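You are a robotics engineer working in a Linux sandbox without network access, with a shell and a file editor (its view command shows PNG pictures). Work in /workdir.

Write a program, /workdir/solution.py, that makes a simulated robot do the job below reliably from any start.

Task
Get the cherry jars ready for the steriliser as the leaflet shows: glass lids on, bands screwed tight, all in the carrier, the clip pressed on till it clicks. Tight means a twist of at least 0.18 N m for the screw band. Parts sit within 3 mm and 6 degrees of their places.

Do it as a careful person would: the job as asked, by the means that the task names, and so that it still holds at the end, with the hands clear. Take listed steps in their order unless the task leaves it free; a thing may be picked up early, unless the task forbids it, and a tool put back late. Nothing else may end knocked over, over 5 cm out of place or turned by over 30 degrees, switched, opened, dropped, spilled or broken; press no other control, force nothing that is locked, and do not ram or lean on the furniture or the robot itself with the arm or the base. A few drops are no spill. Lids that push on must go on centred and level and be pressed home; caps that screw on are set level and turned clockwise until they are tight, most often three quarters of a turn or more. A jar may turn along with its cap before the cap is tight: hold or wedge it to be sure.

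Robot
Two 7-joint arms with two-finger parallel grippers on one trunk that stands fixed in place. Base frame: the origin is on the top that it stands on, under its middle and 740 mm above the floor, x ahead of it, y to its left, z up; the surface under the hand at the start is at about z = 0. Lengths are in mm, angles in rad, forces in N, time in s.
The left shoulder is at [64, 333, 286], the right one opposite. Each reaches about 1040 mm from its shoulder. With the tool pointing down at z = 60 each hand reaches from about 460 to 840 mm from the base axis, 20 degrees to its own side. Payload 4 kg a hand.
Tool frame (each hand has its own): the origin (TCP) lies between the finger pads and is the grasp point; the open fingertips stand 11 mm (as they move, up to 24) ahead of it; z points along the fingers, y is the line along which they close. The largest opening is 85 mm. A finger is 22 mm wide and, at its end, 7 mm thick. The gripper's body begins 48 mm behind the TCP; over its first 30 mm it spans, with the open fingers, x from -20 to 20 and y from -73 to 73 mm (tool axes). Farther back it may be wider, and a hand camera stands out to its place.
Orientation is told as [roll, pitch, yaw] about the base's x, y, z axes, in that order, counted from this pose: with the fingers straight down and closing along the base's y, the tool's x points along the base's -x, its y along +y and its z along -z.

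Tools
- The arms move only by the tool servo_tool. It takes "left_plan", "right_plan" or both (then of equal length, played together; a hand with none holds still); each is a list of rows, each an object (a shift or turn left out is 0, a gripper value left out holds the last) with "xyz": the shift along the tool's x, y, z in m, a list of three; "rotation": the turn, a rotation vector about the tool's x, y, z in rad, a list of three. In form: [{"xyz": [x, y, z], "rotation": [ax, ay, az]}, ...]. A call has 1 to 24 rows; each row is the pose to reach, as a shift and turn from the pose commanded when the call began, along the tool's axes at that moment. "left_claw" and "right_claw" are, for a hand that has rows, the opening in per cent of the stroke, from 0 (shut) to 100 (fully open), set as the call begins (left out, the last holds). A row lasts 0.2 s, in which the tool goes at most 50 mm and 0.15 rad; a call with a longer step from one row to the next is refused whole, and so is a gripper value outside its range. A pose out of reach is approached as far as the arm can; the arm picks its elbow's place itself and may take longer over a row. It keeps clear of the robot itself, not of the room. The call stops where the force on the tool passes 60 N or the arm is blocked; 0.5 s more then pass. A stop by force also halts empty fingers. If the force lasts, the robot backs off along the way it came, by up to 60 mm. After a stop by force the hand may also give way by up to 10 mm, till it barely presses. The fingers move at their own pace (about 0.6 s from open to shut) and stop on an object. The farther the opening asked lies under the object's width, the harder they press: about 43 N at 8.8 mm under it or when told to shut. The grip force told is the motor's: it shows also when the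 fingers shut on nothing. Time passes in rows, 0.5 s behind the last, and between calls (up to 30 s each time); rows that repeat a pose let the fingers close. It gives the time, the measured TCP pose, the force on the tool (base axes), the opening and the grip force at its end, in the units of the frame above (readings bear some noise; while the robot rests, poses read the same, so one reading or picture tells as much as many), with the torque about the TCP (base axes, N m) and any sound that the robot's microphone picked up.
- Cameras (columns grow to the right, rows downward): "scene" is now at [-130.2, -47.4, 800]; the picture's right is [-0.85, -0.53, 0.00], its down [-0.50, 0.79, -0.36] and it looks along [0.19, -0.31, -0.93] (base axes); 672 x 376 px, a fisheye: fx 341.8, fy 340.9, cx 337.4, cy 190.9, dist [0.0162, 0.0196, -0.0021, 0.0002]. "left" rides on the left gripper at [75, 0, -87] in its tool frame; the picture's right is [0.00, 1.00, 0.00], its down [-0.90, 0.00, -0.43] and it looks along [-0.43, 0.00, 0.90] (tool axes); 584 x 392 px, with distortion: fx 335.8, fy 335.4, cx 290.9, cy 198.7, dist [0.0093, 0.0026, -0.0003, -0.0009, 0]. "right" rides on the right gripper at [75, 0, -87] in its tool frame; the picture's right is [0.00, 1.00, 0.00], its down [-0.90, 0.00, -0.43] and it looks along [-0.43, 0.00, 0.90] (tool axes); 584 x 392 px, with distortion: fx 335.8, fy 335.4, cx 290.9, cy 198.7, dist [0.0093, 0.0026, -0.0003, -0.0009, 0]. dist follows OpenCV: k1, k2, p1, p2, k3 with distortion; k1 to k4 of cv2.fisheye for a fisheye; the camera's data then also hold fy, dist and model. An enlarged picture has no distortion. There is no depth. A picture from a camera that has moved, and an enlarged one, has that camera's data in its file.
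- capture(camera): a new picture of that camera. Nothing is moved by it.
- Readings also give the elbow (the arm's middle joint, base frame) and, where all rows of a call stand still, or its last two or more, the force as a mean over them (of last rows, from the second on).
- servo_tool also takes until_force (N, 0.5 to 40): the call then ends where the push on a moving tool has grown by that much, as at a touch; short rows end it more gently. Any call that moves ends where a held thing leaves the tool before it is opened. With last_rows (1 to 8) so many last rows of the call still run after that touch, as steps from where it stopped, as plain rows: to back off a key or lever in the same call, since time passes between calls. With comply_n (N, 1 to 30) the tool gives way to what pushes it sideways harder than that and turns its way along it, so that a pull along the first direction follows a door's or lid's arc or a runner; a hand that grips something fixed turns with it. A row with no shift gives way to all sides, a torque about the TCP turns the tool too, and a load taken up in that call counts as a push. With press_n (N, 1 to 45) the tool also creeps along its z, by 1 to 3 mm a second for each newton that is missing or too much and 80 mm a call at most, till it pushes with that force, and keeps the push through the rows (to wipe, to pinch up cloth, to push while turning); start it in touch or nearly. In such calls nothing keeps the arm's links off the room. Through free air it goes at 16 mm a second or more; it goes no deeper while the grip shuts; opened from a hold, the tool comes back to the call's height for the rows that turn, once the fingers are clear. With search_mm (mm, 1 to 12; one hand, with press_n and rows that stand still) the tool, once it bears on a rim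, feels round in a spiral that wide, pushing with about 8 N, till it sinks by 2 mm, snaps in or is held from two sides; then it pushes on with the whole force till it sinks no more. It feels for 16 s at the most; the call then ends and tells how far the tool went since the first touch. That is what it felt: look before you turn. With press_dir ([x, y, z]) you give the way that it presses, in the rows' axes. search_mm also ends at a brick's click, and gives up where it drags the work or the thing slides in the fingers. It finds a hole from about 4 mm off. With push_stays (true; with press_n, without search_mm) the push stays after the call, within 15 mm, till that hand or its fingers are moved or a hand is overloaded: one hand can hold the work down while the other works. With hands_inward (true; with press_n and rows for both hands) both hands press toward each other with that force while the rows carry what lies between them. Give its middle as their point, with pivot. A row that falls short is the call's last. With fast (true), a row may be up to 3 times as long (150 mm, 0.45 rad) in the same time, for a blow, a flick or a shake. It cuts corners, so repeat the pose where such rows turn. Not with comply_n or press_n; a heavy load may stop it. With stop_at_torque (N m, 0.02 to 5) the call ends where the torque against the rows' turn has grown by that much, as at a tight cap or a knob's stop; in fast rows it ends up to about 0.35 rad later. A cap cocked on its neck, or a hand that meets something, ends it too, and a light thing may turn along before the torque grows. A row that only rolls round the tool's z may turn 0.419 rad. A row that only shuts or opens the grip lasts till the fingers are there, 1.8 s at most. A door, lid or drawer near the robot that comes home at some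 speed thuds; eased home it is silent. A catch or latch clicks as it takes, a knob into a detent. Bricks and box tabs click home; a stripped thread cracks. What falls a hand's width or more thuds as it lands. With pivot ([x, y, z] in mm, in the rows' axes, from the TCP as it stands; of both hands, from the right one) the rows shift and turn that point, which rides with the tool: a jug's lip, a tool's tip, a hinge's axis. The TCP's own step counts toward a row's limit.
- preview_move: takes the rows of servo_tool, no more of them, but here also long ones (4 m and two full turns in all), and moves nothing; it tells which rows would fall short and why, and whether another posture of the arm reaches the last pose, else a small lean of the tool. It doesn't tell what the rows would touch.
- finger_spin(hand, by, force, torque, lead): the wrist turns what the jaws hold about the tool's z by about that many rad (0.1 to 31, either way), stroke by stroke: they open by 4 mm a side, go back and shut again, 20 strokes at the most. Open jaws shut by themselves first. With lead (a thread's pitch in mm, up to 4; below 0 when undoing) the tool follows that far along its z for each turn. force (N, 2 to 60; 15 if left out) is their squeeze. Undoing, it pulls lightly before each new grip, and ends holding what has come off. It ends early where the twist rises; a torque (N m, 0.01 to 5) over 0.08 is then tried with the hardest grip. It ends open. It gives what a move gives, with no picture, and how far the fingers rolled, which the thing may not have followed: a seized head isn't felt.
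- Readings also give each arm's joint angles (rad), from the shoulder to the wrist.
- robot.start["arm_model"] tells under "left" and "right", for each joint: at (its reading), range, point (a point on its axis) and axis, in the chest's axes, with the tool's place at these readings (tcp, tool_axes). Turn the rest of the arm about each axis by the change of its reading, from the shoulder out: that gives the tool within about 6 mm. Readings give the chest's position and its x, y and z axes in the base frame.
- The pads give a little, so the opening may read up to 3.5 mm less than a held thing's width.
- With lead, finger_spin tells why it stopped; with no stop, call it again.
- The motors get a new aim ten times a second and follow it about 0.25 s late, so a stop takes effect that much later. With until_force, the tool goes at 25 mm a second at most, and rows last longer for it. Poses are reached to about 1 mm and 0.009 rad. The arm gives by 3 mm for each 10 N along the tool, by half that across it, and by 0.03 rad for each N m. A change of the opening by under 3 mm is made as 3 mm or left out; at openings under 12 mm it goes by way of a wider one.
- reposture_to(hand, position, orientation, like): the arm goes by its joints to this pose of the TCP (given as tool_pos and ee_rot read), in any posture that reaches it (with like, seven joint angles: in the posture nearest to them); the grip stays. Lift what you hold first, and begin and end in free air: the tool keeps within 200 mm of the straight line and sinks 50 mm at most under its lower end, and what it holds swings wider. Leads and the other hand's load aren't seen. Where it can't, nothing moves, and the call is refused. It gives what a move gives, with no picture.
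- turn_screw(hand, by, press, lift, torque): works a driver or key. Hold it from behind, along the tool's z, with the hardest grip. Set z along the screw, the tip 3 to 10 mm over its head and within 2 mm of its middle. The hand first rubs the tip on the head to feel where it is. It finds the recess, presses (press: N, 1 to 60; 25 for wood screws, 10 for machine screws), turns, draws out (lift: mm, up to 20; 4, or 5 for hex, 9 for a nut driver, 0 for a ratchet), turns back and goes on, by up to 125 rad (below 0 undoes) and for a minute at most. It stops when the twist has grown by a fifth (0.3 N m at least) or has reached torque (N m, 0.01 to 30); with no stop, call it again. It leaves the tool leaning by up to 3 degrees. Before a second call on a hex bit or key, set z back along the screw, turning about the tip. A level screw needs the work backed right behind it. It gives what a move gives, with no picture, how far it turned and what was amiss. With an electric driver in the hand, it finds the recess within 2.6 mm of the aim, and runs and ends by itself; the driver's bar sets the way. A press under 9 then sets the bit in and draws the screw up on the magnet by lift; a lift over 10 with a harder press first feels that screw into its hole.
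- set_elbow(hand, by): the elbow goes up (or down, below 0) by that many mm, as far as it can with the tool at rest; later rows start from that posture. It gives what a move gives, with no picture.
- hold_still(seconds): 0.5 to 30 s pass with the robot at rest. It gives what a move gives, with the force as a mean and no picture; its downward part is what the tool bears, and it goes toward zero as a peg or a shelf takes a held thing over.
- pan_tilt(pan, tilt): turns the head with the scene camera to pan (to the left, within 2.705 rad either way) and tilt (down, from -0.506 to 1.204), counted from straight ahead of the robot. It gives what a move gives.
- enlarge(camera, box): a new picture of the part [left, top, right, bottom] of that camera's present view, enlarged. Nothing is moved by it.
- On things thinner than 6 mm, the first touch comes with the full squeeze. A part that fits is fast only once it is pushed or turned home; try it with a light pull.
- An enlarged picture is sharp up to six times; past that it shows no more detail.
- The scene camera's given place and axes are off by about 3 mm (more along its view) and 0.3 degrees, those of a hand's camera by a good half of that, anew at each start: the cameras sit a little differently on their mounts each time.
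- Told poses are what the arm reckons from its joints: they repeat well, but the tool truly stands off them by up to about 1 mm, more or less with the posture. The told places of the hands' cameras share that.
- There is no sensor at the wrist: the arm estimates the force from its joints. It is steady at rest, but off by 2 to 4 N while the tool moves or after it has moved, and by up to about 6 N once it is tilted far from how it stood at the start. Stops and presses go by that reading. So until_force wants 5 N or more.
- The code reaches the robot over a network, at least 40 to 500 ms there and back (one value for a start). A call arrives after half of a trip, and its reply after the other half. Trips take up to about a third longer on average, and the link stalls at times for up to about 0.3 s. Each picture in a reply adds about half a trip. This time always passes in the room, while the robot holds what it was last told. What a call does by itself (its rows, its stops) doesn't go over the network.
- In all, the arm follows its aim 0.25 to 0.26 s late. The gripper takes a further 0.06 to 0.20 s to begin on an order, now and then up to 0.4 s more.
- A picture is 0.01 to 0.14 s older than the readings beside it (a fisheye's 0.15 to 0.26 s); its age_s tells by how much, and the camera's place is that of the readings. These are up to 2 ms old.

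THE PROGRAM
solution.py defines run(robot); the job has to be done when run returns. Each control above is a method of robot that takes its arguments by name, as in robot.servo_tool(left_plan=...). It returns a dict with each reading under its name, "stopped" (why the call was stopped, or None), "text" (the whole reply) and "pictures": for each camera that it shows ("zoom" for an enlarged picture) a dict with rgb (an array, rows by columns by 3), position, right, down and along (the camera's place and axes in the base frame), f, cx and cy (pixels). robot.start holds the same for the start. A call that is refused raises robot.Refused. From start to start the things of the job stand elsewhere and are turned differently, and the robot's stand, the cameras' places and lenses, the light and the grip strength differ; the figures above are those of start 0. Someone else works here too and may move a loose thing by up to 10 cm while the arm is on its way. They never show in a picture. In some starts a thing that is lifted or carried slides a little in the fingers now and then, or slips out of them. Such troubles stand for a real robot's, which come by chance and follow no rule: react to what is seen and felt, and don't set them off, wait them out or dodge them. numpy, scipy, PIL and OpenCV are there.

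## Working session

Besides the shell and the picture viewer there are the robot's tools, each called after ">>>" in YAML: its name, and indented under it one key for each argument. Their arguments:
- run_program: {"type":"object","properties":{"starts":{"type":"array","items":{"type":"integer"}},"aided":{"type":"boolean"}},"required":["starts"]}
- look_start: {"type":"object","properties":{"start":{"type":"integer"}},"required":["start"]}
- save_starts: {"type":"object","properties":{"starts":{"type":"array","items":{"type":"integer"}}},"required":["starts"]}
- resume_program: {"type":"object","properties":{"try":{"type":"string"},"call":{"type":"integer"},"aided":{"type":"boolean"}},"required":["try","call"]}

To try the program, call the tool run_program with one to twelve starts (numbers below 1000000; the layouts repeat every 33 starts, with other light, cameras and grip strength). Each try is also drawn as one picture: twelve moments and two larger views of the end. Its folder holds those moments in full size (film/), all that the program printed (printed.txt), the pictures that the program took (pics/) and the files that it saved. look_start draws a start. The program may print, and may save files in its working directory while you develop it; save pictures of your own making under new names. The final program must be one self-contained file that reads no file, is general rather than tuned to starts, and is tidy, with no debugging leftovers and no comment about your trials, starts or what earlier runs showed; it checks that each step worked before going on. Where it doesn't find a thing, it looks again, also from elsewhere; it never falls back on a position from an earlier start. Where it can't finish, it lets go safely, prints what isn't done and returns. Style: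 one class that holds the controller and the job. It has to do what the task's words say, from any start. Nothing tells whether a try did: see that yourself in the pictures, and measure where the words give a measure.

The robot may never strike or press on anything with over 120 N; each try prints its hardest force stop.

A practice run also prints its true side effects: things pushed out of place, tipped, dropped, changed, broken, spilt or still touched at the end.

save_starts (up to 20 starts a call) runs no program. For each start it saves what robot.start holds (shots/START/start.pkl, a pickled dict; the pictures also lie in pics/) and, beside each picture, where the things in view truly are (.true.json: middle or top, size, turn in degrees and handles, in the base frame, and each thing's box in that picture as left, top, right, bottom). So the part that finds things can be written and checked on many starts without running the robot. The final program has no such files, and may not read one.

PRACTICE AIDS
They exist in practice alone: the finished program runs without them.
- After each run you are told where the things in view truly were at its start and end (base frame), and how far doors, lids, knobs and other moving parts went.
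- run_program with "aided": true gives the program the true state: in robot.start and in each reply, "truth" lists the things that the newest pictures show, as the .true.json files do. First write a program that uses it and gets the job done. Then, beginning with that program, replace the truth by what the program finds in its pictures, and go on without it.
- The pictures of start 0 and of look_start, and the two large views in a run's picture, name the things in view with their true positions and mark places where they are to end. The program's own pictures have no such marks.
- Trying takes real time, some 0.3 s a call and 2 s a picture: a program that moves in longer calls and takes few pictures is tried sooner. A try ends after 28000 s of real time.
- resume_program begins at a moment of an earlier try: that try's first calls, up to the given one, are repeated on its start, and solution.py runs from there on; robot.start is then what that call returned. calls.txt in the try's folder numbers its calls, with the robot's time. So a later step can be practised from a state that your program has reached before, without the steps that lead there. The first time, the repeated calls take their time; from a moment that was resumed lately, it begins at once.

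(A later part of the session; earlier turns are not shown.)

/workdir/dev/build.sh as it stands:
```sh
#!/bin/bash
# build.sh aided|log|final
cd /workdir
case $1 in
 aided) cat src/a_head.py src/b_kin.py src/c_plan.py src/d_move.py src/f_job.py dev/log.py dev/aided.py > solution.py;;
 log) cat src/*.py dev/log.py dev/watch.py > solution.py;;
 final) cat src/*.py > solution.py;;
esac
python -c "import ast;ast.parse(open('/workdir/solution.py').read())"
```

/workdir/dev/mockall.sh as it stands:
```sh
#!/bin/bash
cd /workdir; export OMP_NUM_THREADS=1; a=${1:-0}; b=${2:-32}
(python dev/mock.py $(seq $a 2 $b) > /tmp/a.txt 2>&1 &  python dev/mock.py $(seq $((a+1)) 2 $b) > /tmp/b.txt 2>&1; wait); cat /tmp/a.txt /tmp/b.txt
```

```bash
cd /workdir && grep -n "EVENT\|HELD\|CARRIER\|ODD\|^take\|^put\|PLAN\|->" runs/042_start310/log.txt | cut -c1-220 | head -90
```

```text
1:EVENT survey run
17:CARRIER ([-1.37, -1.47, 0.72], 71.5, 'true', ([-0.4, -0.6, 0.5], 0, -49.0))
19:ODD []
36:EVENT fail put jar 
37:EVENT survey start_over
90:ODD [('jar', [259.0, 108.0, 26.0], 84.0, 90)]
97:EVENT fallen lying jar [264. 108.   0.] -0.14 true ([-5.1, -0.4, -13.0], 90, 84.0)
116:HELD jar (-0.4, 'true', ([-0.1, 0.6, -0.7], 0, -34.0))
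117:CARRIER ([1.39, -0.92, -0.02], 70.6, 'true', ([-1.8, 0.3, 0.5], 0, -49.0))
142:HELD jar (-0.5, 'true', ([-0.8, -0.2, -1.4], 0, -151.0))
143:CARRIER ([0.82, 1.29, 0.01], 71.0, 'true', ([-2.6, -1.0, 0.5], 0, -49.0))
154:EVENT survey fetch
228:ODD [('jar', [259.0, 108.0, 26.0], 84.0, 90)]
233:EVENT fallen lying jar [245. 111.   0.] 3.05 true ([13.7, -2.7, -13.0], 90, 84.0)
250:EVENT survey turn_over
265:ODD [('jar', [139.0, 58.0, 39.0], 112.0, 180)]
271:EVENT fallen upturned jar [139.  61.   0.] 0.0 true ([-21.2, 26.0, 2.0], 173, 111.0)
280:EVENT fail take jar 
281:EVENT survey turn_over
296:ODD [('jar', [99.0, 113.0, 39.0], 112.0, 180)]
302:EVENT fallen upturned jar [100. 114.   0.] 0.0 true ([-0.8, -0.6, 0.0], 180, 112.0)
315:EVENT survey turn_over
379:ODD [('jar', [133.0, 58.0, 25.0], -86.0, 91)]
384:EVENT fallen lying jar [129.  58.   0.] -3.12 true ([3.7, -0.4, -14.0], 91, -86.0)
396:EVENT survey turn_over
460:ODD [('jar', [144.0, 61.0, 25.0], -87.0, 91)]
465:EVENT fallen lying jar [140.  61.   0.] -3.14 true ([3.6, 0.5, -14.0], 91, -87.0)
485:EVENT survey turn_over
500:ODD []
520:HELD jar (-1.3, 'true', ([0.3, -0.7, -1.2], 1, 144.0))
521:CARRIER ([-2.04, 0.05, 0.0], 71.2, 'true', ([-0.6, -1.0, 0.5], 0, -49.0))
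```

```bash
cd /workdir && sed -n '20,37p;229,250p;266,281p;380,396p' runs/042_start310/log.txt | cut -c1-250
```

```text
16 33s swing<travel<send<approach<fetch R 0 {} [494.6, -271.4, 313.3] [0.007, 0.002, 2.58] F [-1.2, 0.5, 0.1] Tz -0.07 -0.1 w 85.1 q3 0.028 
17 37s swing<travel<send<approach<fetch R 0 {} [139.1, 104.3, 199.5] [0.004, 0.005, -3.14] F [-1.2, 1.4, 0.4] Tz -0.16 -0.1 w 85.1 q3 -0.016 
18 reachable<approach<fetch preview_move {} ['every row is in reach']
19 38s sight<fetch R 2 {'right_claw': 84.7} [139.4, 103.9, 139.7] [0.0, -0.001, 3.142] F [-0.9, 1.8, 2.0] Tz -0.26 -0.1 w 72.5 q3 -0.017 
20 look<sight<fetch PIC right
SPOT sight jar ok con 0.69 col 0.80 moved [-1.1, -1.7] true ([-0.2, -0.9, 0.0], 0, -48.0)
SPOT sight jar ok con 0.65 col 0.92 moved [-2.1, -5.1] true ([-0.0, -1.4, 0.0], 0, -15.0)
SPOT sight jar ok con 0.50 col 0.44 moved [3.4, -1.9] true ([-0.7, -0.5, 0.0], 0, -147.0)
RESULT sight jar 
21 39s take<fetch R 1 {'right_claw': 84.7} [138.0, 102.5, 130.1] [0.0, -0.002, -3.141] F [0.2, 1.8, 1.1] Tz -0.22 -0.1 w 72.0 q3 -0.017 
22 43s feel<take R 14 {'until_force': 8} [138.2, 102.9, 49.5] [0.0, -0.002, -3.141] F [-0.2, 1.5, 1.8] Tz -0.14 -0.1 w 72.0 q3 -0.012 
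23 44s grip<take<fetch R 1 {'right_claw': 0.0} [138.2, 102.6, 49.5] [0.0, -0.002, -3.141] F [-0.9, 1.5, 1.2] Tz -0.11 -0.1 w 51.5 q3 -0.012 
RESULT take jar 
24 47s put<fetch R 10 {} [168.3, -21.4, 177.8] [-0.003, -0.005, 2.869] F [-3.0, 0.1, -0.3] Tz -0.05 -0.1 w 0.0 q3 0.056 ['heard: thud', 'stopped in row 9 (right hand): the held thing left the tool']
25 47s grip<bring_back<put<fetch R 1 {'right_claw': 0.0} [168.5, -21.6, 178.0] [-0.003, -0.004, 2.869] F [-1.9, 1.0, 0.0] Tz -0.03 -0.1 w 0.0 q3 0.056 
26 49s grip<bring_back<put<fetch R 1 {'right_claw': 75.3} [168.5, -21.5, 177.9] [-0.003, -0.004, 2.869] F [-1.9, 0.9, 0.0] Tz -0.03 -0.11 w 64.4 q3 0.056 
EVENT fail put jar 
EVENT survey start_over
182 454s swing<travel<send<approach<fetch L 0 {} [244.9, 107.5, 200.4] [-0.001, 0.171, -2.621] F [2.6, -0.2, -0.3] Tz -0.01 -0.17 w 85.1 q3 -0.077 
183 reachable<approach<fetch preview_move {} ['every row is in reach']
184 455s sight<fetch L 2 {'left_claw': 84.7} [245.0, 107.7, 139.8] [-0.003, 0.171, -2.62] F [1.5, 0.5, 0.1] Tz 0.05 -0.17 w 72.5 q3 -0.007 
185 look<sight<fetch PIC left
EVENT fallen lying jar [245. 111.   0.] 3.05 true ([13.7, -2.7, -13.0], 90, 84.0)
RESULT sight jar 
186 457s rise<travel<park<send<approach L 1 {} [245.0, 107.1, 175.8] [0.002, 0.171, -2.622] F [2.8, 0.0, -1.3] Tz 0.13 -0.17 w 72.5 q3 -0.021 
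187 462s swing<travel<park<send<approach L 0 {} [406.0, 404.4, 552.7] [0.181, 0.361, -2.588] F [1.6, -0.4, -0.6] Tz 0.23 -0.21 w 72.5 q3 0.115 
188 465s swing<travel<park<send<approach L 0 {} [234.1, 690.5, 429.5] [0.002, 0.0, -2.021] F [1.2, -0.6, -1.8] Tz 0.1 -0.19 w 72.5 q3 0.084 
189 470s swing<travel<send<approach<fetch R 0 {} [490.6, -343.9, 294.5] [0.429, 0.302, 2.431] F [0.1, 1.1, 1.1] Tz -0.23 0.05 w 84.9 q3 0.01 
190 474s swing<travel<send<approach<fetch R 0 {} [234.2, 112.0, 199.6] [0.007, 0.902, 3.056] F [-1.1, 1.4, 0.3] Tz -0.32 0.06 w 84.9 q3 -0.016 
191 reachable<approach<fetch preview_move {} ["right hand would fall short: row 18, 19, 20, 21 (row 18: the arm would meet the robot's body"]
192 reachable<approach<fetch preview_move {} ['every row is in reach']
193 475s take<turn_over<fetch R 3 {'right_claw': 84.7} [234.6, 111.7, 117.3] [0.007, 0.902, 3.056] F [-1.7, 1.6, 0.7] Tz -0.27 0.06 w 72.0 q3 0.01 
194 479s feel<take R 14 {'until_force': 8} [234.9, 111.8, 37.0] [0.005, 0.9, 3.056] F [-4.2, 0.9, -0.4] Tz -0.09 0.06 w 72.0 q3 0.042 
195 480s grip<take<turn_over<fetch R 1 {'right_claw': 0.0} [235.0, 111.4, 36.9] [-0.002, 0.902, 3.047] F [-3.1, 0.6, -0.1] Tz -0.06 0.06 w 51.5 q3 0.044 
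RESULT take jar 
196 486s turn_over<fetch R 24 {} [108.1, 88.4, 178.3] [0.0, -0.529, -1.963] F [-0.1, 0.8, -0.5] Tz -0.18 0.06 w 51.5 q3 -0.744 
197 487s turn_over<fetch R 3 {} [142.5, 68.4, 179.4] [-0.004, -0.67, -1.827] F [1.0, 0.1, -0.7] Tz -0.16 0.06 w 51.5 q3 -0.728 
198 493s feel<turn_over<fetch R 24 {'until_force': 8} [141.7, 67.6, 64.2] [-0.004, -0.67, -1.827] F [0.9, 1.6, -0.7] Tz -0.25 0.07 w 51.5 q3 -0.679 ['stopped in row 22 (right hand): the force on the tool changed by as much as was asked']
199 494s grip<turn_over<fetch R 1 {'right_claw': 84.7} [142.1, 68.6, 64.3] [-0.004, -0.67, -1.827] F [1.5, 1.0, 1.4] Tz -0.21 0.06 w 72.5 q3 -0.679 
EVENT survey turn_over
213 520s swing<travel<send<approach<fetch R 0 {} [477.1, -279.3, 311.1] [0.005, -0.004, 2.576] F [-1.5, 0.5, -0.7] Tz -0.16 0.07 w 85.1 q3 0.005 
214 524s swing<travel<send<approach<fetch R 0 {} [143.2, 63.5, 199.9] [0.0, 0.002, 3.138] F [-2.2, 0.7, -0.6] Tz -0.21 0.07 w 85.1 q3 -0.014 
215 reachable<approach<fetch preview_move {} ['every row is in reach']
216 525s sight<fetch R 2 {'right_claw': 84.7} [143.3, 62.8, 139.3] [0.001, 0.0, 3.138] F [-0.6, 1.4, -0.8] Tz -0.09 0.07 w 72.5 q3 -0.016 
217 look<sight<fetch PIC right
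EVENT fallen upturned jar [139.  61.   0.] 0.0 true ([-21.2, 26.0, 2.0], 173, 111.0)
RESULT sight jar 
218 528s rise<travel<send<approach<fetch R 1 {} [143.5, 63.1, 175.5] [-0.004, 0.002, 3.138] F [0.7, 0.6, -2.8] Tz -0.19 0.07 w 72.5 q3 -0.017 
219 539s swing<travel<send<approach<fetch R 0 {} [143.3, 58.9, 199.4] [-0.001, 0.599, -0.524] F [-1.0, 0.2, -1.8] Tz -0.27 0.08 w 72.5 q3 -0.061 
220 reachable<approach<fetch preview_move {} ['every row is in reach']
221 540s take<turn_over<fetch R 2 {'right_claw': 84.7} [142.6, 58.1, 132.6] [-0.004, 0.6, -0.525] F [-0.6, 1.4, -0.6] Tz -0.18 0.08 w 72.5 q3 -0.084 
222 544s feel<take R 14 {'until_force': 8} [142.9, 58.9, 52.3] [-0.004, 0.6, -0.525] F [-0.7, -1.2, 0.1] Tz -0.33 0.07 w 72.5 q3 -0.148 
223 545s grip<take<turn_over<fetch R 1 {'right_claw': 0.0} [142.8, 58.8, 52.2] [-0.004, 0.6, -0.525] F [-0.7, -1.2, 0.1] Tz -0.34 0.07 w 0.0 q3 -0.148 
224 546s grip<take<turn_over<fetch R 1 {'right_claw': 84.7} [142.8, 58.8, 52.2] [-0.004, 0.6, -0.525] F [-0.8, -1.2, 0.1] Tz -0.35 0.07 w 72.5 q3 -0.148 
EVENT fail take jar 
EVENT survey turn_over
310 771s swing<travel<send<approach<fetch R 0 {} [145.5, 46.6, 200.2] [0.004, 0.0, 2.88] F [-1.5, -1.0, 0.1] Tz -0.21 0.15 w 85.1 q3 -0.024 
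311 reachable<approach<fetch preview_move {} ['every row is in reach']
312 772s sight<fetch R 2 {'right_claw': 84.7} [145.6, 45.5, 139.6] [0.0, -0.002, 2.88] F [-2.5, 1.4, 0.3] Tz -0.18 0.16 w 72.5 q3 -0.026 
313 look<sight<fetch PIC right
EVENT fallen lying jar [129.  58.   0.] -3.12 true ([3.7, -0.4, -14.0], 91, -86.0)
RESULT sight jar 
314 776s rise<travel<send<approach<fetch R 1 {} [145.6, 45.8, 175.5] [-0.002, 0.0, 2.878] F [0.9, 0.5, 0.1] Tz -0.36 0.16 w 72.5 q3 -0.028 
315 777s swing<travel<send<approach<fetch R 0 {} [129.1, 58.7, 200.2] [-0.003, 0.0, -3.119] F [-1.0, 0.3, -2.2] Tz -0.2 0.15 w 72.5 q3 -0.026 
316 reachable<approach<fetch preview_move {} ['every row is in reach']
317 778s take<turn_over<fetch R 3 {'right_claw': 84.7} [129.6, 58.5, 119.4] [-0.002, 0.0, -3.121] F [-1.2, 0.5, -0.7] Tz -0.09 0.16 w 72.5 q3 -0.026 
318 782s feel<take R 14 {'until_force': 8} [129.0, 57.8, 39.6] [-0.002, 0.0, -3.121] F [-0.6, -0.5, -0.5] Tz -0.08 0.16 w 72.5 q3 -0.017 
319 784s grip<take<turn_over<fetch R 1 {'right_claw': 0.0} [129.2, 58.6, 39.8] [0.0, -0.002, -3.121] F [-1.5, -0.6, -0.9] Tz -0.12 0.17 w 51.3 q3 -0.017 
RESULT take jar 
320 785s turn_over<fetch R 6 {} [140.4, 59.6, 167.9] [-0.003, 0.0, -3.138] F [-1.3, 2.7, -3.6] Tz -0.15 0.16 w 51.3 q3 -0.017 
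321 791s feel<turn_over<fetch R 24 {'until_force': 8} [140.1, 60.2, 39.7] [-0.003, 0.0, -3.138] F [-0.3, 0.6, -2.2] Tz -0.15 0.17 w 51.3 q3 -0.01 ['stopped in row 24 (right hand): the force on the tool changed by as much as was asked']
322 792s grip<turn_over<fetch R 1 {'right_claw': 84.7} [140.1, 60.3, 39.8] [-0.003, 0.0, -3.138] F [-0.2, 0.2, -0.1] Tz -0.16 0.16 w 72.0 q3 -0.01 
EVENT survey turn_over
```

```bash
cd /workdir && bash dev/mockall.sh 0 65 | cut -c1-170 | grep -i "not fin\|LIMIT\|HANDS\|FAIL\|Error\|SURVEY" ; wc -l /tmp/a.txt /tmp/b.txt; bash dev/build.sh final; awk 'length>120' solution.py; mkdir -p bak/src_run043; cp src/*.py bak/src_run043/; tail -5 solution.py
```

```text
  33 /tmp/a.txt
  33 /tmp/b.txt
  66 total
        return any(re.search("snap|click", sound) for sound in self.sounds)


def run(robot):
    JarPacker(robot).run()
```

>>> run_program:
  starts: [349,334,357,332,337,358,330,331,333,335,336,338]

```text
start 349: the program ran to its end; ended at 1265 s after 606 calls; force stops 0; side effects: none; picture: runs/043_start349/film.png
truly, at the start (base frame, mm): jar carrier middle [148.0, 176.0, 57.0], turned 125.0 degrees; cherry jar middle [130.0, -20.0, 39.0], turned 120.0 degrees; glass lid middle [165.0, -155.0, 7.0], turned 40.0 degrees; cherry jar middle [-118.0, 294.0, 39.0], turned -154.0 degrees; glass lid middle [86.0, -164.0, 7.0], turned 128.0 degrees; cherry jar middle [-89.0, 391.0, 39.0], turned 133.0 degrees; glass lid middle [149.0, -275.0, 7.0], turned 152.0 degrees; screw band middle [307.0, -141.0, 11.0], turned 3.0 degrees; screw band middle [264.0, 21.0, 11.0], turned -118.0 degrees; screw band middle [286.0, -259.0, 11.0], turned -73.0 degrees; spring clip middle [409.0, -74.0, 14.0], turned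 -79.0 degrees; jar leaflet middle [356.0, 243.0, 133.0], turned -58.0 degrees
truly, at the end (base frame, mm): jar carrier middle [148.0, 177.0, 57.0], turned 125.0 degrees; cherry jar middle [192.0, 158.0, 43.0], turned 45.0 degrees; glass lid middle [109.0, 151.0, 83.0], turned -6.0 degrees; cherry jar middle [144.0, 226.0, 43.0], turned 129.0 degrees; glass lid middle [193.0, 159.0, 83.0], turned 67.0 degrees; cherry jar middle [109.0, 151.0, 43.0], turned 56.0 degrees; glass lid middle [145.0, 227.0, 83.0], turned 44.0 degrees; screw band middle [109.0, 151.0, 81.0], turned 125.0 degrees; screw band middle [192.0, 158.0, 81.0], turned -9.0 degrees; screw band middle [144.0, 226.0, 81.0], turned -14.0 degrees; spring clip middle [148.0, 177.0, 107.0], turned -54.0 degrees; jar leaflet middle [356.0, 243.0, 133.0], turned -58.0 degrees

start 334: the program ran to its end; ended at 1069 s after 542 calls; force stops 0; side effects: none; picture: runs/043_start334/film.png
truly, at the start (base frame, mm): jar carrier middle [115.0, 117.0, 57.0], turned -64.0 degrees; cherry jar middle [-109.0, 173.0, 39.0], turned -74.0 degrees; glass lid middle [79.0, -161.0, 7.0], turned -126.0 degrees; cherry jar middle [-25.0, 420.0, 39.0], turned -113.0 degrees; glass lid middle [230.0, -149.0, 7.0], turned -144.0 degrees; cherry jar middle [4.0, 222.0, 39.0], turned 64.0 degrees; glass lid middle [233.0, -248.0, 7.0], turned 140.0 degrees; screw band middle [301.0, -198.0, 11.0], turned 62.0 degrees; screw band middle [231.0, 221.0, 11.0], turned 153.0 degrees; screw band middle [395.0, -140.0, 11.0], turned 106.0 degrees; spring clip middle [337.0, -6.0, 14.0], turned 81.0 degrees; jar leaflet middle [394.0, 273.0, 133.0], turned -56.0 degrees
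truly, at the end (base frame, mm): jar carrier middle [114.0, 117.0, 57.0], turned -64.0 degrees; cherry jar middle [158.0, 139.0, 43.0], turned -61.0 degrees; glass lid middle [108.0, 69.0, 83.0], turned -109.0 degrees; cherry jar middle [73.0, 143.0, 43.0], turned 117.0 degrees; glass lid middle [157.0, 138.0, 83.0], turned -110.0 degrees; cherry jar middle [109.0, 69.0, 43.0], turned 67.0 degrees; glass lid middle [74.0, 143.0, 83.0], turned 87.0 degrees; screw band middle [109.0, 69.0, 81.0], turned -142.0 degrees; screw band middle [158.0, 139.0, 81.0], turned -18.0 degrees; screw band middle [73.0, 143.0, 81.0], turned -18.0 degrees; spring clip middle [114.0, 117.0, 107.0], turned 54.0 degrees; jar leaflet middle [394.0, 273.0, 133.0], turned -56.0 degrees

start 357: the program ran to its end; ended at 1118 s after 572 calls; force stops 0; side effects: none; picture: runs/043_start357/film.png
truly, at the start (base frame, mm): jar carrier middle [149.0, -201.0, 57.0], turned -49.0 degrees; cherry jar middle [-62.0, -119.0, 39.0], turned -155.0 degrees; glass lid middle [550.0, -309.0, 7.0], turned -78.0 degrees; cherry jar middle [-32.0, 130.0, 39.0], turned 101.0 degrees; glass lid middle [289.0, -341.0, 7.0], turned -123.0 degrees; cherry jar middle [221.0, -7.0, 39.0], turned -122.0 degrees; screw band middle [318.0, -87.0, 11.0], turned 171.0 degrees; screw band middle [248.0, -488.0, 11.0], turned 24.0 degrees; screw band middle [433.0, -339.0, 11.0], turned -133.0 degrees; spring clip middle [361.0, -252.0, 14.0], turned -44.0 degrees; jar leaflet middle [441.0, 31.0, 133.0], turned -49.0 degrees
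truly, at the end (base frame, mm): jar carrier middle [148.0, -202.0, 57.0], turned -49.0 degrees; cherry jar middle [102.0, -187.0, 43.0], turned 131.0 degrees; glass lid middle [102.0, -188.0, 83.0], turned -91.0 degrees; cherry jar middle [157.0, -250.0, 43.0], turned 38.0 degrees; glass lid middle [184.0, -171.0, 83.0], turned 103.0 degrees; cherry jar middle [184.0, -171.0, 43.0], turned 106.0 degrees; glass lid middle [157.0, -251.0, 83.0], turned 161.0 degrees; screw band middle [184.0, -171.0, 81.0], turned -155.0 degrees; screw band middle [102.0, -187.0, 81.0], turned -152.0 degrees; screw band middle [157.0, -250.0, 81.0], turned -14.0 degrees; spring clip middle [148.0, -202.0, 107.0], turned -48.0 degrees; jar leaflet middle [441.0, 31.0, 133.0], turned -49.0 degrees

start 332: the program ran to its end; ended at 907 s after 494 calls; force stops 0; side effects: none; picture: runs/043_start332/film.png
truly, at the start (base frame, mm): jar carrier middle [334.0, -130.0, 57.0], turned -83.0 degrees; cherry jar middle [376.0, 27.0, 39.0], turned -101.0 degrees; glass lid middle [78.0, -227.0, 7.0], turned 87.0 degrees; cherry jar middle [286.0, 101.0, 39.0], turned 44.0 degrees; glass lid middle [358.0, -525.0, 7.0], turned 162.0 degrees; cherry jar middle [169.0, -14.0, 39.0], turned -126.0 degrees; glass lid middle [257.0, -519.0, 7.0], turned 169.0 degrees; screw band middle [115.0, -126.0, 11.0], turned 13.0 degrees; screw band middle [181.0, -285.0, 11.0], turned -159.0 degrees; spring clip middle [335.0, -416.0, 14.0], turned -97.0 degrees; jar leaflet middle [631.0, -194.0, 133.0], turned -98.0 degrees
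truly, at the end (base frame, mm): jar carrier middle [335.0, -130.0, 57.0], turned -83.0 degrees; cherry jar middle [307.0, -92.0, 43.0], turned 163.0 degrees; glass lid middle [318.0, -174.0, 83.0], turned 18.0 degrees; cherry jar middle [384.0, -124.0, 43.0], turned -147.0 degrees; glass lid middle [383.0, -125.0, 83.0], turned 59.0 degrees; cherry jar middle [317.0, -174.0, 43.0], turned 109.0 degrees; glass lid middle [307.0, -92.0, 83.0], turned 162.0 degrees; screw band middle [307.0, -92.0, 81.0], turned 114.0 degrees; screw band middle [384.0, -124.0, 81.0], turned -27.0 degrees; screw band middle [317.0, -174.0, 81.0], turned -73.0 degrees; spring clip middle [335.0, -130.0, 107.0], turned -26.0 degrees; jar leaflet middle [631.0, -194.0, 133.0], turned -98.0 degrees

start 337: the program ran to its end; ended at 146 s after 64 calls; force stops 0; side effects: none; picture: runs/043_start337/film.png
truly, at the start (base frame, mm): jar carrier middle [111.0, 138.0, 57.0], turned -57.0 degrees; cherry jar middle [-106.0, 175.0, 39.0], turned 47.0 degrees; glass lid middle [218.0, -29.0, 7.0], turned 108.0 degrees; cherry jar middle [-110.0, 400.0, 39.0], turned -87.0 degrees; glass lid middle [429.0, -94.0, 7.0], turned 83.0 degrees; cherry jar middle [-50.0, 239.0, 39.0], turned 136.0 degrees; glass lid middle [202.0, -139.0, 7.0], turned -3.0 degrees; screw band middle [86.0, -106.0, 11.0], turned 114.0 degrees; screw band middle [256.0, 188.0, 11.0], turned 18.0 degrees; screw band middle [156.0, -218.0, 11.0], turned 115.0 degrees; spring clip middle [326.0, 40.0, 14.0], turned -13.0 degrees; jar leaflet middle [350.0, 331.0, 133.0], turned -50.0 degrees
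truly, at the end (base frame, mm): jar carrier middle [111.0, 138.0, 57.0], turned -57.0 degrees; cherry jar middle [151.0, 165.0, 43.0], turned 50.0 degrees; glass lid middle [218.0, -29.0, 7.0], turned 108.0 degrees; cherry jar middle [-110.0, 400.0, 39.0], turned -87.0 degrees; cherry jar middle [70.0, 160.0, 43.0], turned 92.0 degrees; screw band middle [86.0, -106.0, 11.0], turned 114.0 degrees; screw band middle [256.0, 188.0, 11.0], turned 18.0 degrees; screw band middle [156.0, -218.0, 11.0], turned 115.0 degrees; spring clip middle [326.0, 40.0, 14.0], turned -13.0 degrees; scrap dish middle [-222.0, 518.0, 11.0], turned -52.0 degrees; crank middle [-302.0, 474.0, 17.0], turned -52.0 degrees; domed lid middle [-252.0, 671.0, 18.0], turned -52.0 degrees; knurled nut middle [-357.0, 578.0, 6.0], turned -52.0 degrees
Not finished: the right arm finds no way out. Left to do: 1 jar(s) to put in place, 3 lid(s) to put in place, 3 band(s) to put in place, 1 clip(s) to put in place, 3 band(s) to tighten, the clip to press on.

start 358: the program ran to its end; ended at 888 s after 456 calls; force stops 0; side effects: none; picture: runs/043_start358/film.png
truly, at the start (base frame, mm): jar carrier middle [388.0, -154.0, 57.0], turned 102.0 degrees; cherry jar middle [209.0, 35.0, 39.0], turned 92.0 degrees; glass lid middle [187.0, -116.0, 7.0], turned -98.0 degrees; cherry jar middle [278.0, 122.0, 39.0], turned 24.0 degrees; glass lid middle [153.0, -288.0, 7.0], turned 173.0 degrees; cherry jar middle [479.0, 40.0, 39.0], turned -102.0 degrees; glass lid middle [212.0, -204.0, 7.0], turned -73.0 degrees; screw band middle [23.0, -456.0, 11.0], turned -74.0 degrees; screw band middle [231.0, -542.0, 11.0], turned 12.0 degrees; screw band middle [231.0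, -345.0, 11.0], turned 139.0 degrees; spring clip middle [412.0, -399.0, 14.0], turned -96.0 degrees; jar leaflet middle [617.0, -227.0, 133.0], turned -100.0 degrees
truly, at the end (base frame, mm): jar carrier middle [388.0, -154.0, 57.0], turned 102.0 degrees; cherry jar middle [343.0, -164.0, 43.0], turned 15.0 degrees; glass lid middle [343.0, -164.0, 83.0], turned -160.0 degrees; cherry jar middle [420.0, -190.0, 43.0], turned -178.0 degrees; glass lid middle [403.0, -108.0, 83.0], turned 47.0 degrees; cherry jar middle [403.0, -109.0, 43.0], turned 72.0 degrees; glass lid middle [420.0, -191.0, 83.0], turned 115.0 degrees; screw band middle [403.0, -109.0, 81.0], turned 102.0 degrees; screw band middle [343.0, -164.0, 81.0], turned -169.0 degrees; screw band middle [420.0, -190.0, 81.0], turned 136.0 degrees; spring clip middle [388.0, -154.0, 107.0], turned -78.0 degrees; jar leaflet middle [617.0, -227.0, 133.0], turned -100.0 degrees

start 330: the program ran to its end; ended at 1226 s after 498 calls; force stops 0; side effects: cherry band on the floor; picture: runs/043_start330/film.png
truly, at the start (base frame, mm): jar carrier middle [276.0, -173.0, 57.0], turned -55.0 degrees; cherry jar middle [10.0, -183.0, 39.0], turned 40.0 degrees; glass lid middle [509.0, -452.0, 7.0], turned -80.0 degrees; cherry jar middle [109.0, -4.0, 39.0], turned 32.0 degrees; glass lid middle [395.0, -307.0, 7.0], turned -29.0 degrees; cherry jar middle [225.0, 58.0, 39.0], turned 151.0 degrees; glass lid middle [218.0, -323.0, 7.0], turned 31.0 degrees; screw band middle [354.0, -29.0, 11.0], turned 47.0 degrees; screw band middle [298.0, -547.0, 11.0], turned -103.0 degrees; screw band middle [659.0, -303.0, 11.0], turned 34.0 degrees; spring clip middle [523.0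, -275.0, 14.0], turned -46.0 degrees; jar leaflet middle [512.0, 67.0, 133.0], turned -44.0 degrees
truly, at the end (base frame, mm): jar carrier middle [274.0, -169.0, 57.0], turned -56.0 degrees; cherry jar middle [231.0, -149.0, 43.0], turned 59.0 degrees; glass lid middle [231.0, -149.0, 83.0], turned -15.0 degrees; cherry jar middle [278.0, -217.0, 43.0], turned -24.0 degrees; glass lid middle [279.0, -217.0, 83.0], turned 6.0 degrees; cherry jar middle [313.0, -143.0, 43.0], turned 140.0 degrees; glass lid middle [314.0, -142.0, 83.0], turned 51.0 degrees; screw band middle [313.0, -143.0, 88.0], turned 37.0 degrees; screw band middle [231.0, -149.0, 88.0], turned 77.0 degrees; spring clip middle [523.0, -275.0, 14.0], turned -46.0 degrees; jar leaflet middle [512.0, 67.0, 133.0], turned -44.0 degrees
Not finished: a band could not be found, reached or seated. Left to do: 1 band(s) to put in place, 1 clip(s) to put in place, 3 band(s) to tighten, the clip to press on.

start 331: the program ran to its end; ended at 946 s after 452 calls; force stops 0; side effects: none; picture: runs/043_start331/film.png
truly, at the start (base frame, mm): jar carrier middle [213.0, 45.0, 57.0], turned -167.0 degrees; cherry jar middle [425.0, 114.0, 39.0], turned -151.0 degrees; glass lid middle [170.0, -206.0, 7.0], turned -41.0 degrees; cherry jar middle [245.0, 314.0, 39.0], turned 28.0 degrees; glass lid middle [15.0, -90.0, 7.0], turned -14.0 degrees; cherry jar middle [402.0, 236.0, 39.0], turned -135.0 degrees; glass lid middle [235.0, -366.0, 7.0], turned -7.0 degrees; screw band middle [404.0, -10.0, 11.0], turned -168.0 degrees; screw band middle [76.0, -182.0, 11.0], turned 51.0 degrees; screw band middle [433.0, -320.0, 11.0], turned 49.0 degrees; spring clip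 middle [327.0, -194.0, 14.0], turned -74.0 degrees; jar leaflet middle [600.0, -71.0, 133.0], turned -103.0 degrees
truly, at the end (base frame, mm): jar carrier middle [213.0, 45.0, 57.0], turned -167.0 degrees; cherry jar middle [248.0, 78.0, 43.0], turned 139.0 degrees; glass lid middle [167.0, 60.0, 83.0], turned -137.0 degrees; cherry jar middle [223.0, -1.0, 43.0], turned -75.0 degrees; glass lid middle [222.0, -1.0, 83.0], turned -72.0 degrees; cherry jar middle [167.0, 60.0, 43.0], turned 152.0 degrees; glass lid middle [247.0, 78.0, 83.0], turned -107.0 degrees; screw band middle [223.0, -1.0, 81.0], turned -104.0 degrees; screw band middle [167.0, 60.0, 81.0], turned 161.0 degrees; screw band middle [248.0, 78.0, 81.0], turned -75.0 degrees; spring clip middle [213.0, 45.0, 107.0], turned -47.0 degrees; jar leaflet middle [600.0, -71.0, 133.0], turned -103.0 degrees

start 333: the program ran to its end; ended at 870 s after 464 calls; force stops 0; side effects: none; picture: runs/043_start333/film.png
truly, at the start (base frame, mm): jar carrier middle [352.0, 43.0, 57.0], turned -102.0 degrees; cherry jar middle [223.0, 223.0, 39.0], turned 12.0 degrees; glass lid middle [218.0, -115.0, 7.0], turned 26.0 degrees; cherry jar middle [241.0, 363.0, 39.0], turned -112.0 degrees; glass lid middle [370.0, -296.0, 7.0], turned 26.0 degrees; cherry jar middle [421.0, 238.0, 39.0], turned 104.0 degrees; glass lid middle [259.0, -303.0, 7.0], turned 57.0 degrees; screw band middle [330.0, 234.0, 11.0], turned 40.0 degrees; screw band middle [78.0, -164.0, 11.0], turned 106.0 degrees; screw band middle [497.0, -299.0, 11.0], turned -99.0 degrees; spring clip middle [457.0, -150.0, 14.0], turned -108.0 degrees; jar leaflet middle [624.0, 98.0, 133.0], turned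 -81.0 degrees
truly, at the end (base frame, mm): jar carrier middle [352.0, 43.0, 57.0], turned -102.0 degrees; cherry jar middle [399.0, 35.0, 43.0], turned 163.0 degrees; glass lid middle [321.0, 9.0, 83.0], turned -126.0 degrees; cherry jar middle [321.0, 8.0, 43.0], turned 37.0 degrees; glass lid middle [399.0, 35.0, 83.0], turned -114.0 degrees; cherry jar middle [338.0, 88.0, 43.0], turned -6.0 degrees; glass lid middle [338.0, 88.0, 83.0], turned 4.0 degrees; screw band middle [338.0, 88.0, 81.0], turned 98.0 degrees; screw band middle [321.0, 8.0, 81.0], turned -160.0 degrees; screw band middle [399.0, 35.0, 81.0], turned -66.0 degrees; spring clip middle [352.0, 43.0, 107.0], turned -102.0 degrees; jar leaflet middle [624.0, 98.0, 133.0], turned -81.0 degrees

start 335: the program ran to its end; ended at 898 s after 469 calls; force stops 0; side effects: none; picture: runs/043_start335/film.png
truly, at the start (base frame, mm): jar carrier middle [227.0, -94.0, 57.0], turned 84.0 degrees; cherry jar middle [146.0, 49.0, 39.0], turned 10.0 degrees; glass lid middle [445.0, -111.0, 7.0], turned -132.0 degrees; cherry jar middle [200.0, 166.0, 39.0], turned -151.0 degrees; glass lid middle [246.0, -251.0, 7.0], turned -138.0 degrees; cherry jar middle [329.0, 149.0, 39.0], turned -144.0 degrees; screw band middle [85.0, -229.0, 11.0], turned 9.0 degrees; screw band middle [345.0, -272.0, 11.0], turned 117.0 degrees; screw band middle [337.0, -463.0, 11.0], turned 102.0 degrees; spring clip middle [460.0, -334.0, 14.0], turned -77.0 degrees; jar leaflet middle [639.0, -150.0, 133.0], turned -89.0 degrees
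truly, at the end (base frame, mm): jar carrier middle [227.0, -94.0, 57.0], turned 84.0 degrees; cherry jar middle [256.0, -55.0, 43.0], turned -99.0 degrees; glass lid middle [256.0, -55.0, 83.0], turned 132.0 degrees; cherry jar middle [180.0, -88.0, 43.0], turned 126.0 degrees; glass lid middle [248.0, -138.0, 83.0], turned 125.0 degrees; cherry jar middle [248.0, -138.0, 43.0], turned 107.0 degrees; glass lid middle [179.0, -89.0, 83.0], turned 47.0 degrees; screw band middle [248.0, -138.0, 81.0], turned 110.0 degrees; screw band middle [180.0, -88.0, 81.0], turned -161.0 degrees; screw band middle [256.0, -55.0, 81.0], turned -96.0 degrees; spring clip middle [227.0, -94.0, 107.0], turned -36.0 degrees; jar leaflet middle [639.0, -150.0, 133.0], turned -89.0 degrees; rusty cone middle [197.0, 836.0, 18.0], turned -89.0 degrees

start 336: the program ran to its end; ended at 851 s after 431 calls; force stops 0; side effects: none; picture: runs/043_start336/film.png
truly, at the start (base frame, mm): jar carrier middle [218.0, 27.0, 57.0], turned 61.0 degrees; cherry jar middle [66.0, 220.0, 39.0], turned -161.0 degrees; glass lid middle [453.0, -219.0, 7.0], turned -40.0 degrees; cherry jar middle [-45.0, -129.0, 39.0], turned 1.0 degrees; glass lid middle [254.0, -366.0, 7.0], turned -114.0 degrees; cherry jar middle [-29.0, 143.0, 39.0], turned 86.0 degrees; glass lid middle [535.0, -245.0, 7.0], turned -94.0 degrees; screw band middle [383.0, -165.0, 11.0], turned 42.0 degrees; screw band middle [156.0, -280.0, 11.0], turned 158.0 degrees; screw band middle [573.0, -123.0, 11.0], turned 126.0 degrees; spring clip middle [451.0, -31.0, 14.0], turned -37.0 degrees; jar leaflet middle [384.0, 213.0, 133.0], turned -30.0 degrees
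truly, at the end (base frame, mm): jar carrier middle [218.0, 27.0, 57.0], turned 60.0 degrees; cherry jar middle [219.0, -22.0, 43.0], turned 80.0 degrees; glass lid middle [178.0, 50.0, 83.0], turned -140.0 degrees; cherry jar middle [259.0, 51.0, 43.0], turned -27.0 degrees; glass lid middle [218.0, -22.0, 83.0], turned 168.0 degrees; cherry jar middle [177.0, 50.0, 43.0], turned 3.0 degrees; glass lid middle [259.0, 51.0, 83.0], turned -136.0 degrees; screw band middle [219.0, -22.0, 81.0], turned 151.0 degrees; screw band middle [259.0, 51.0, 81.0], turned -105.0 degrees; screw band middle [177.0, 50.0, 81.0], turned 180.0 degrees; spring clip middle [218.0, 27.0, 107.0], turned -59.0 degrees; jar leaflet middle [384.0, 213.0, 133.0], turned -30.0 degrees

start 338: the program ran to its end; ended at 833 s after 439 calls; force stops 0; side effects: none; picture: runs/043_start338/film.png
truly, at the start (base frame, mm): jar carrier middle [307.0, 75.0, 57.0], turned -83.0 degrees; cherry jar middle [227.0, 398.0, 39.0], turned 97.0 degrees; glass lid middle [313.0, -237.0, 7.0], turned -91.0 degrees; cherry jar middle [308.0, 318.0, 39.0], turned -142.0 degrees; glass lid middle [257.0, -156.0, 7.0], turned 170.0 degrees; cherry jar middle [454.0, 375.0, 39.0], turned -97.0 degrees; glass lid middle [383.0, -53.0, 7.0], turned 138.0 degrees; screw band middle [450.0, 165.0, 11.0], turned -22.0 degrees; screw band middle [180.0, -180.0, 11.0], turned 3.0 degrees; screw band middle [470.0, -248.0, 11.0], turned 125.0 degrees; spring clip middle [499.0, -61.0, 14.0], turned -79.0 degrees; jar leaflet middle [637.0, 131.0, 133.0], turned -79.0 degrees
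truly, at the end (base frame, mm): jar carrier middle [308.0, 76.0, 57.0], turned -83.0 degrees; cherry jar middle [356.0, 83.0, 43.0], turned -11.0 degrees; glass lid middle [279.0, 115.0, 83.0], turned -159.0 degrees; cherry jar middle [279.0, 115.0, 43.0], turned 120.0 degrees; glass lid middle [290.0, 33.0, 83.0], turned 103.0 degrees; cherry jar middle [289.0, 33.0, 43.0], turned 121.0 degrees; glass lid middle [356.0, 83.0, 83.0], turned 72.0 degrees; screw band middle [356.0, 83.0, 81.0], turned 52.0 degrees; screw band middle [289.0, 33.0, 81.0], turned 102.0 degrees; screw band middle [279.0, 115.0, 81.0], turned -108.0 degrees; spring clip middle [308.0, 76.0, 107.0], turned -83.0 degrees; jar leaflet middle [637.0, 131.0, 133.0], turned -79.0 degrees
```

```bash
cd /workdir; tail -22 runs/043_start337/calls.txt | cut -c1-400; ls runs/043_start337 runs/043_start337/pics | head -60
```

```text
43 102.0 s preview_move
44 103.1 s servo_tool
45 109.4 s servo_tool
46 110.9 s servo_tool
47 112.4 s servo_tool
48 112.8 s capture
49 114.6 s servo_tool
50 117.4 s servo_tool
51 120.8 s reposture_to
52 123.9 s reposture_to
53 127.6 s reposture_to
54 128.1 s preview_move
55 129.6 s servo_tool
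56 129.9 s capture
57 131.5 s servo_tool
58 134.7 s servo_tool
59 135.8 s servo_tool
60 136.8 s servo_tool
61 138.4 s servo_tool
62 140.9 s servo_tool
63 143.6 s servo_tool
64 146.2 s servo_tool
runs/043_start337:
calls.txt
film
film.png
pics
printed.txt
solution.py

runs/043_start337/pics:
000_left.json
000_left.png
000_right.json
000_right.png
000_scene.json
000_scene.png
004_left.json
004_left.png
008_right.json
008_right.png
009_left.json
009_left.png
010_right.json
010_right.png
013_scene.json
013_scene.png
015_scene.json
015_scene.png
017_scene.json
017_scene.png
025_right.json
025_right.png
032_right.json
032_right.png
040_right.json
040_right.png
048_right.json
048_right.png
055_right.json
055_right.png
062_right.json
062_right.png
072_right.json
072_right.png
```

View /workdir/runs/043_start337/film.png

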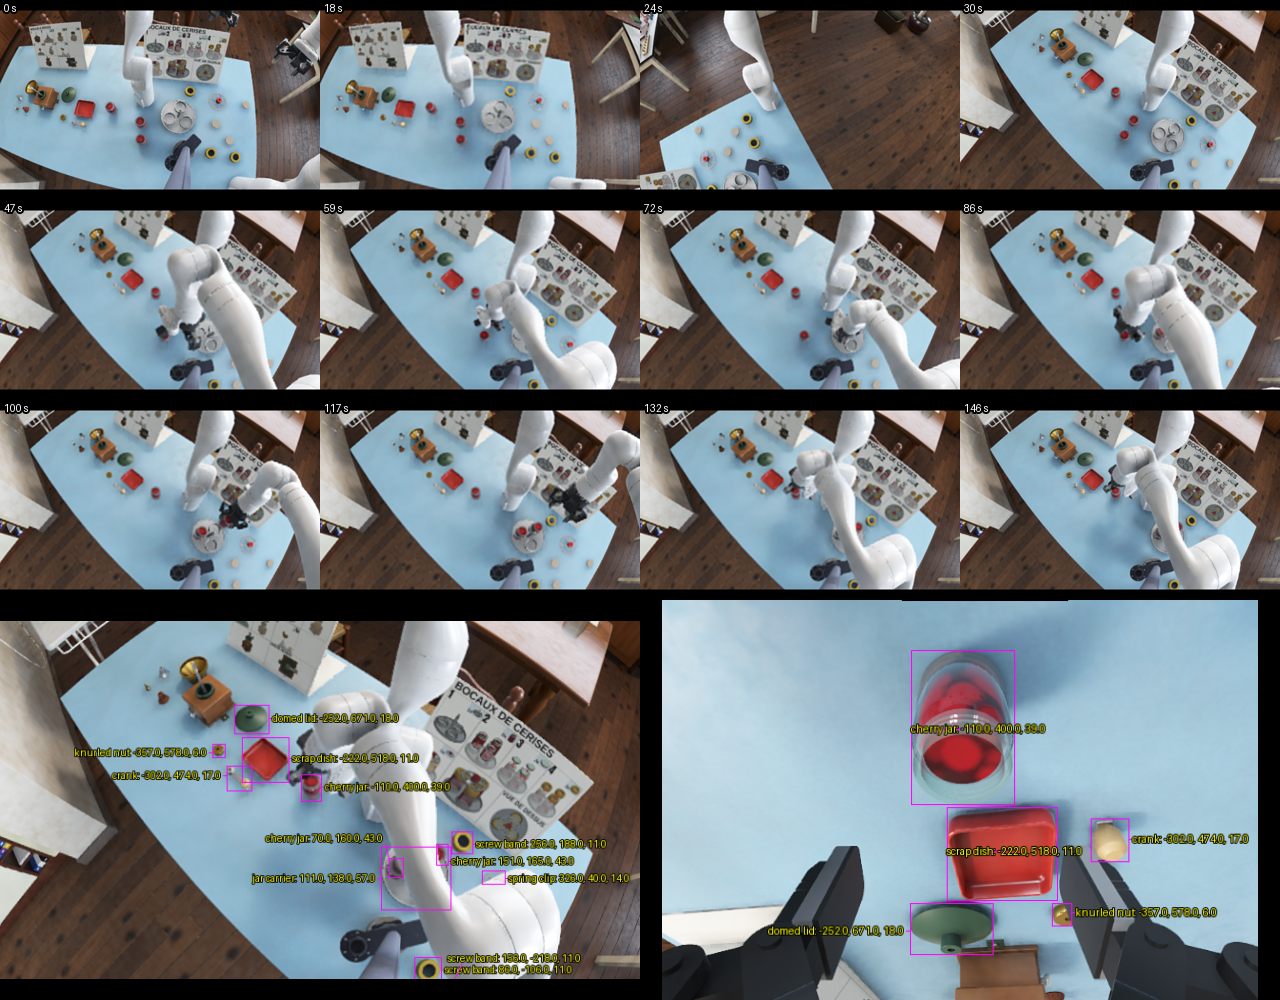

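```bash
cd /workdir && bash dev/build.sh log && ls runs/043_start330/pics | grep png | tr '\n' ' '; grep -n pan_tilt runs/043_start330/calls.txt | tr '\n' ';' | cut -c1-900; cat dev/tile.py
```

```text
000_left.png 000_right.png 000_scene.png 005_left.png 009_right.png 010_left.png 011_right.png 013_scene.png 015_scene.png 017_scene.png 023_left.png 030_left.png 038_left.png 046_left.png 052_left.png 060_left.png 068_left.png 069_right.png 071_scene.png 073_scene.png 075_scene.png 078_right.png 080_scene.png 082_scene.png 084_scene.png 088_left.png 090_scene.png 092_scene.png 094_scene.png 098_right.png 100_scene.png 102_scene.png 104_scene.png 108_left.png 110_scene.png 112_scene.png 114_scene.png 118_right.png 120_scene.png 122_scene.png 124_scene.png 128_left.png 130_scene.png 132_scene.png 134_scene.png 141_right.png 147_right.png 170_right.png 179_left.png 184_left.png 191_left.png 198_right.png 204_right.png 210_right.png 214_right.png 220_right.png 226_right.png 230_right.png 236_right.png 242_right.png 246_right.png 258_left.png 259_right.png 261_scene.png 263_scene.png 265_scene.png 267_right.png 269_scene.png 271_scene.png 273_scene.png 276_left.png 278_scene.png 280_scene.png 282_scene.png 285_right.png 287_scene.png 289_scene.png 291_scene.png 294_left.png 296_scene.png 298_scene.png 300_scene.png 303_right.png 305_scene.png 307_scene.png 309_scene.png 312_left.png 314_scene.png 316_scene.png 318_scene.png 324_right.png 329_right.png 335_right.png 340_left.png 341_right.png 343_scene.png 345_scene.png 347_scene.png 349_right.png 351_scene.png 353_scene.png 355_scene.png 358_left.png 360_scene.png 362_scene.png 364_scene.png 367_right.png 369_scene.png 371_scene.png 373_scene.png 376_left.png 378_scene.png 380_scene.png 382_scene.png 385_right.png 387_scene.png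 389_scene.png 391_scene.png 394_left.png 396_scene.png 398_scene.png 400_scene.png 404_left.png 405_right.png 407_scene.png 409_scene.png 411_scene.png 413_right.png 415_scene.png 417_scene.png 419_scene.png 422_left.png 424_scene.png 426_scene.png 428_scene.png 431_right.png 433_scene.png 435_scene.png 437_scene.png 440_left.png 442_scene.png 444_scene.png 446_scene.png 449_right.png 451_scene.png 453_scene.png 455_scene.png 458_left.png 460_scene.png 462_scene.png 464_scene.png 468_left.png 469_right.png 471_scene.png 473_scene.png 475_scene.png 477_right.png 479_scene.png 481_scene.png 483_scene.png 486_left.png 488_scene.png 490_scene.png 492_scene.png 495_right.png 497_scene.png 499_scene.png 501_scene.png 504_left.png 506_scene.png 508_scene.png 510_scene.png 513_right.png 515_scene.png 517_scene.png 519_scene.png 522_left.png 524_scene.png 526_scene.png 528_scene.png 10:10 21.4 s pan_tilt;12:12 23.7 s pan_tilt;14:14 26.1 s pan_tilt;56:56 115.4 s pan_tilt;58:58 117.7 s pan_tilt;60:60 120.1 s pan_tilt;64:64 130.9 s pan_tilt;66:66 133.3 s pan_tilt;68:68 135.6 s pan_tilt;73:73 153.4 s pan_tilt;75:75 155.8 s pan_tilt;77:77 158.1 s pan_tilt;82:82 180.8 s pan_tilt;84:84 183.2 s pan_tilt;86:86 185.6 s pan_tilt;91:91 210.4 s pan_tilt;93:93 212.8 s pan_tilt;95:95 215.2 s pan_tilt;100:100 247.2 s pan_tilt;102:102 249.6 s pan_tilt;104:104 251.9 s pan_tilt;109:109 292.1 s pan_tilt;111:111 294.5 s pan_tilt;113:113 296.9 s pan_tilt;231:231 534.5 s pan_tilt;233:233 536.8 s pan_tilt;235:235 539.1 s pan_tilt;239:239 548.1 s pan_tilt;241:241 550.5 s pan_tilt;243:243 552.8 s pan_tilt;248:248 566.7 s pan_tilt;250:250 569.0 s pan_tilt;252:252 571.4 s pan_tilt;257:257 587.7 s pan_tilt;259:259 590.0 s pan_tilt;261:261 592.4 s pan_tilt;266:266 610.2 s pan_tilt;268:268 612.6 
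import sys,cv2,numpy as np
# tile.py cols size files...
c=int(sys.argv[1]); S=int(sys.argv[2]); ims=[]
L=[cv2.imread(f) for f in sys.argv[3:]]
H=max(int(round(S*i.shape[0]/i.shape[1])) for i in L)
for f,i in zip(sys.argv[3:],L):
    i=cv2.resize(i,(S,int(round(S*i.shape[0]/i.shape[1]))),interpolation=cv2.INTER_AREA); o=np.zeros((H,S,3),np.uint8); o[:i.shape[0]]=i
    cv2.putText(o,f.split('/')[-1][:-4],(3,14),0,0.5,(0,0,0),3);cv2.putText(o,f.split('/')[-1][:-4],(3,14),0,0.5,(0,255,255),1); ims.append(o)
while len(ims)%c: ims.append(ims[0]*0)
cv2.imwrite('/workdir/dev/t.jpg',np.vstack([np.hstack(ims[i:i+c]) for i in range(0,len(ims),c)]),[1,90])
```

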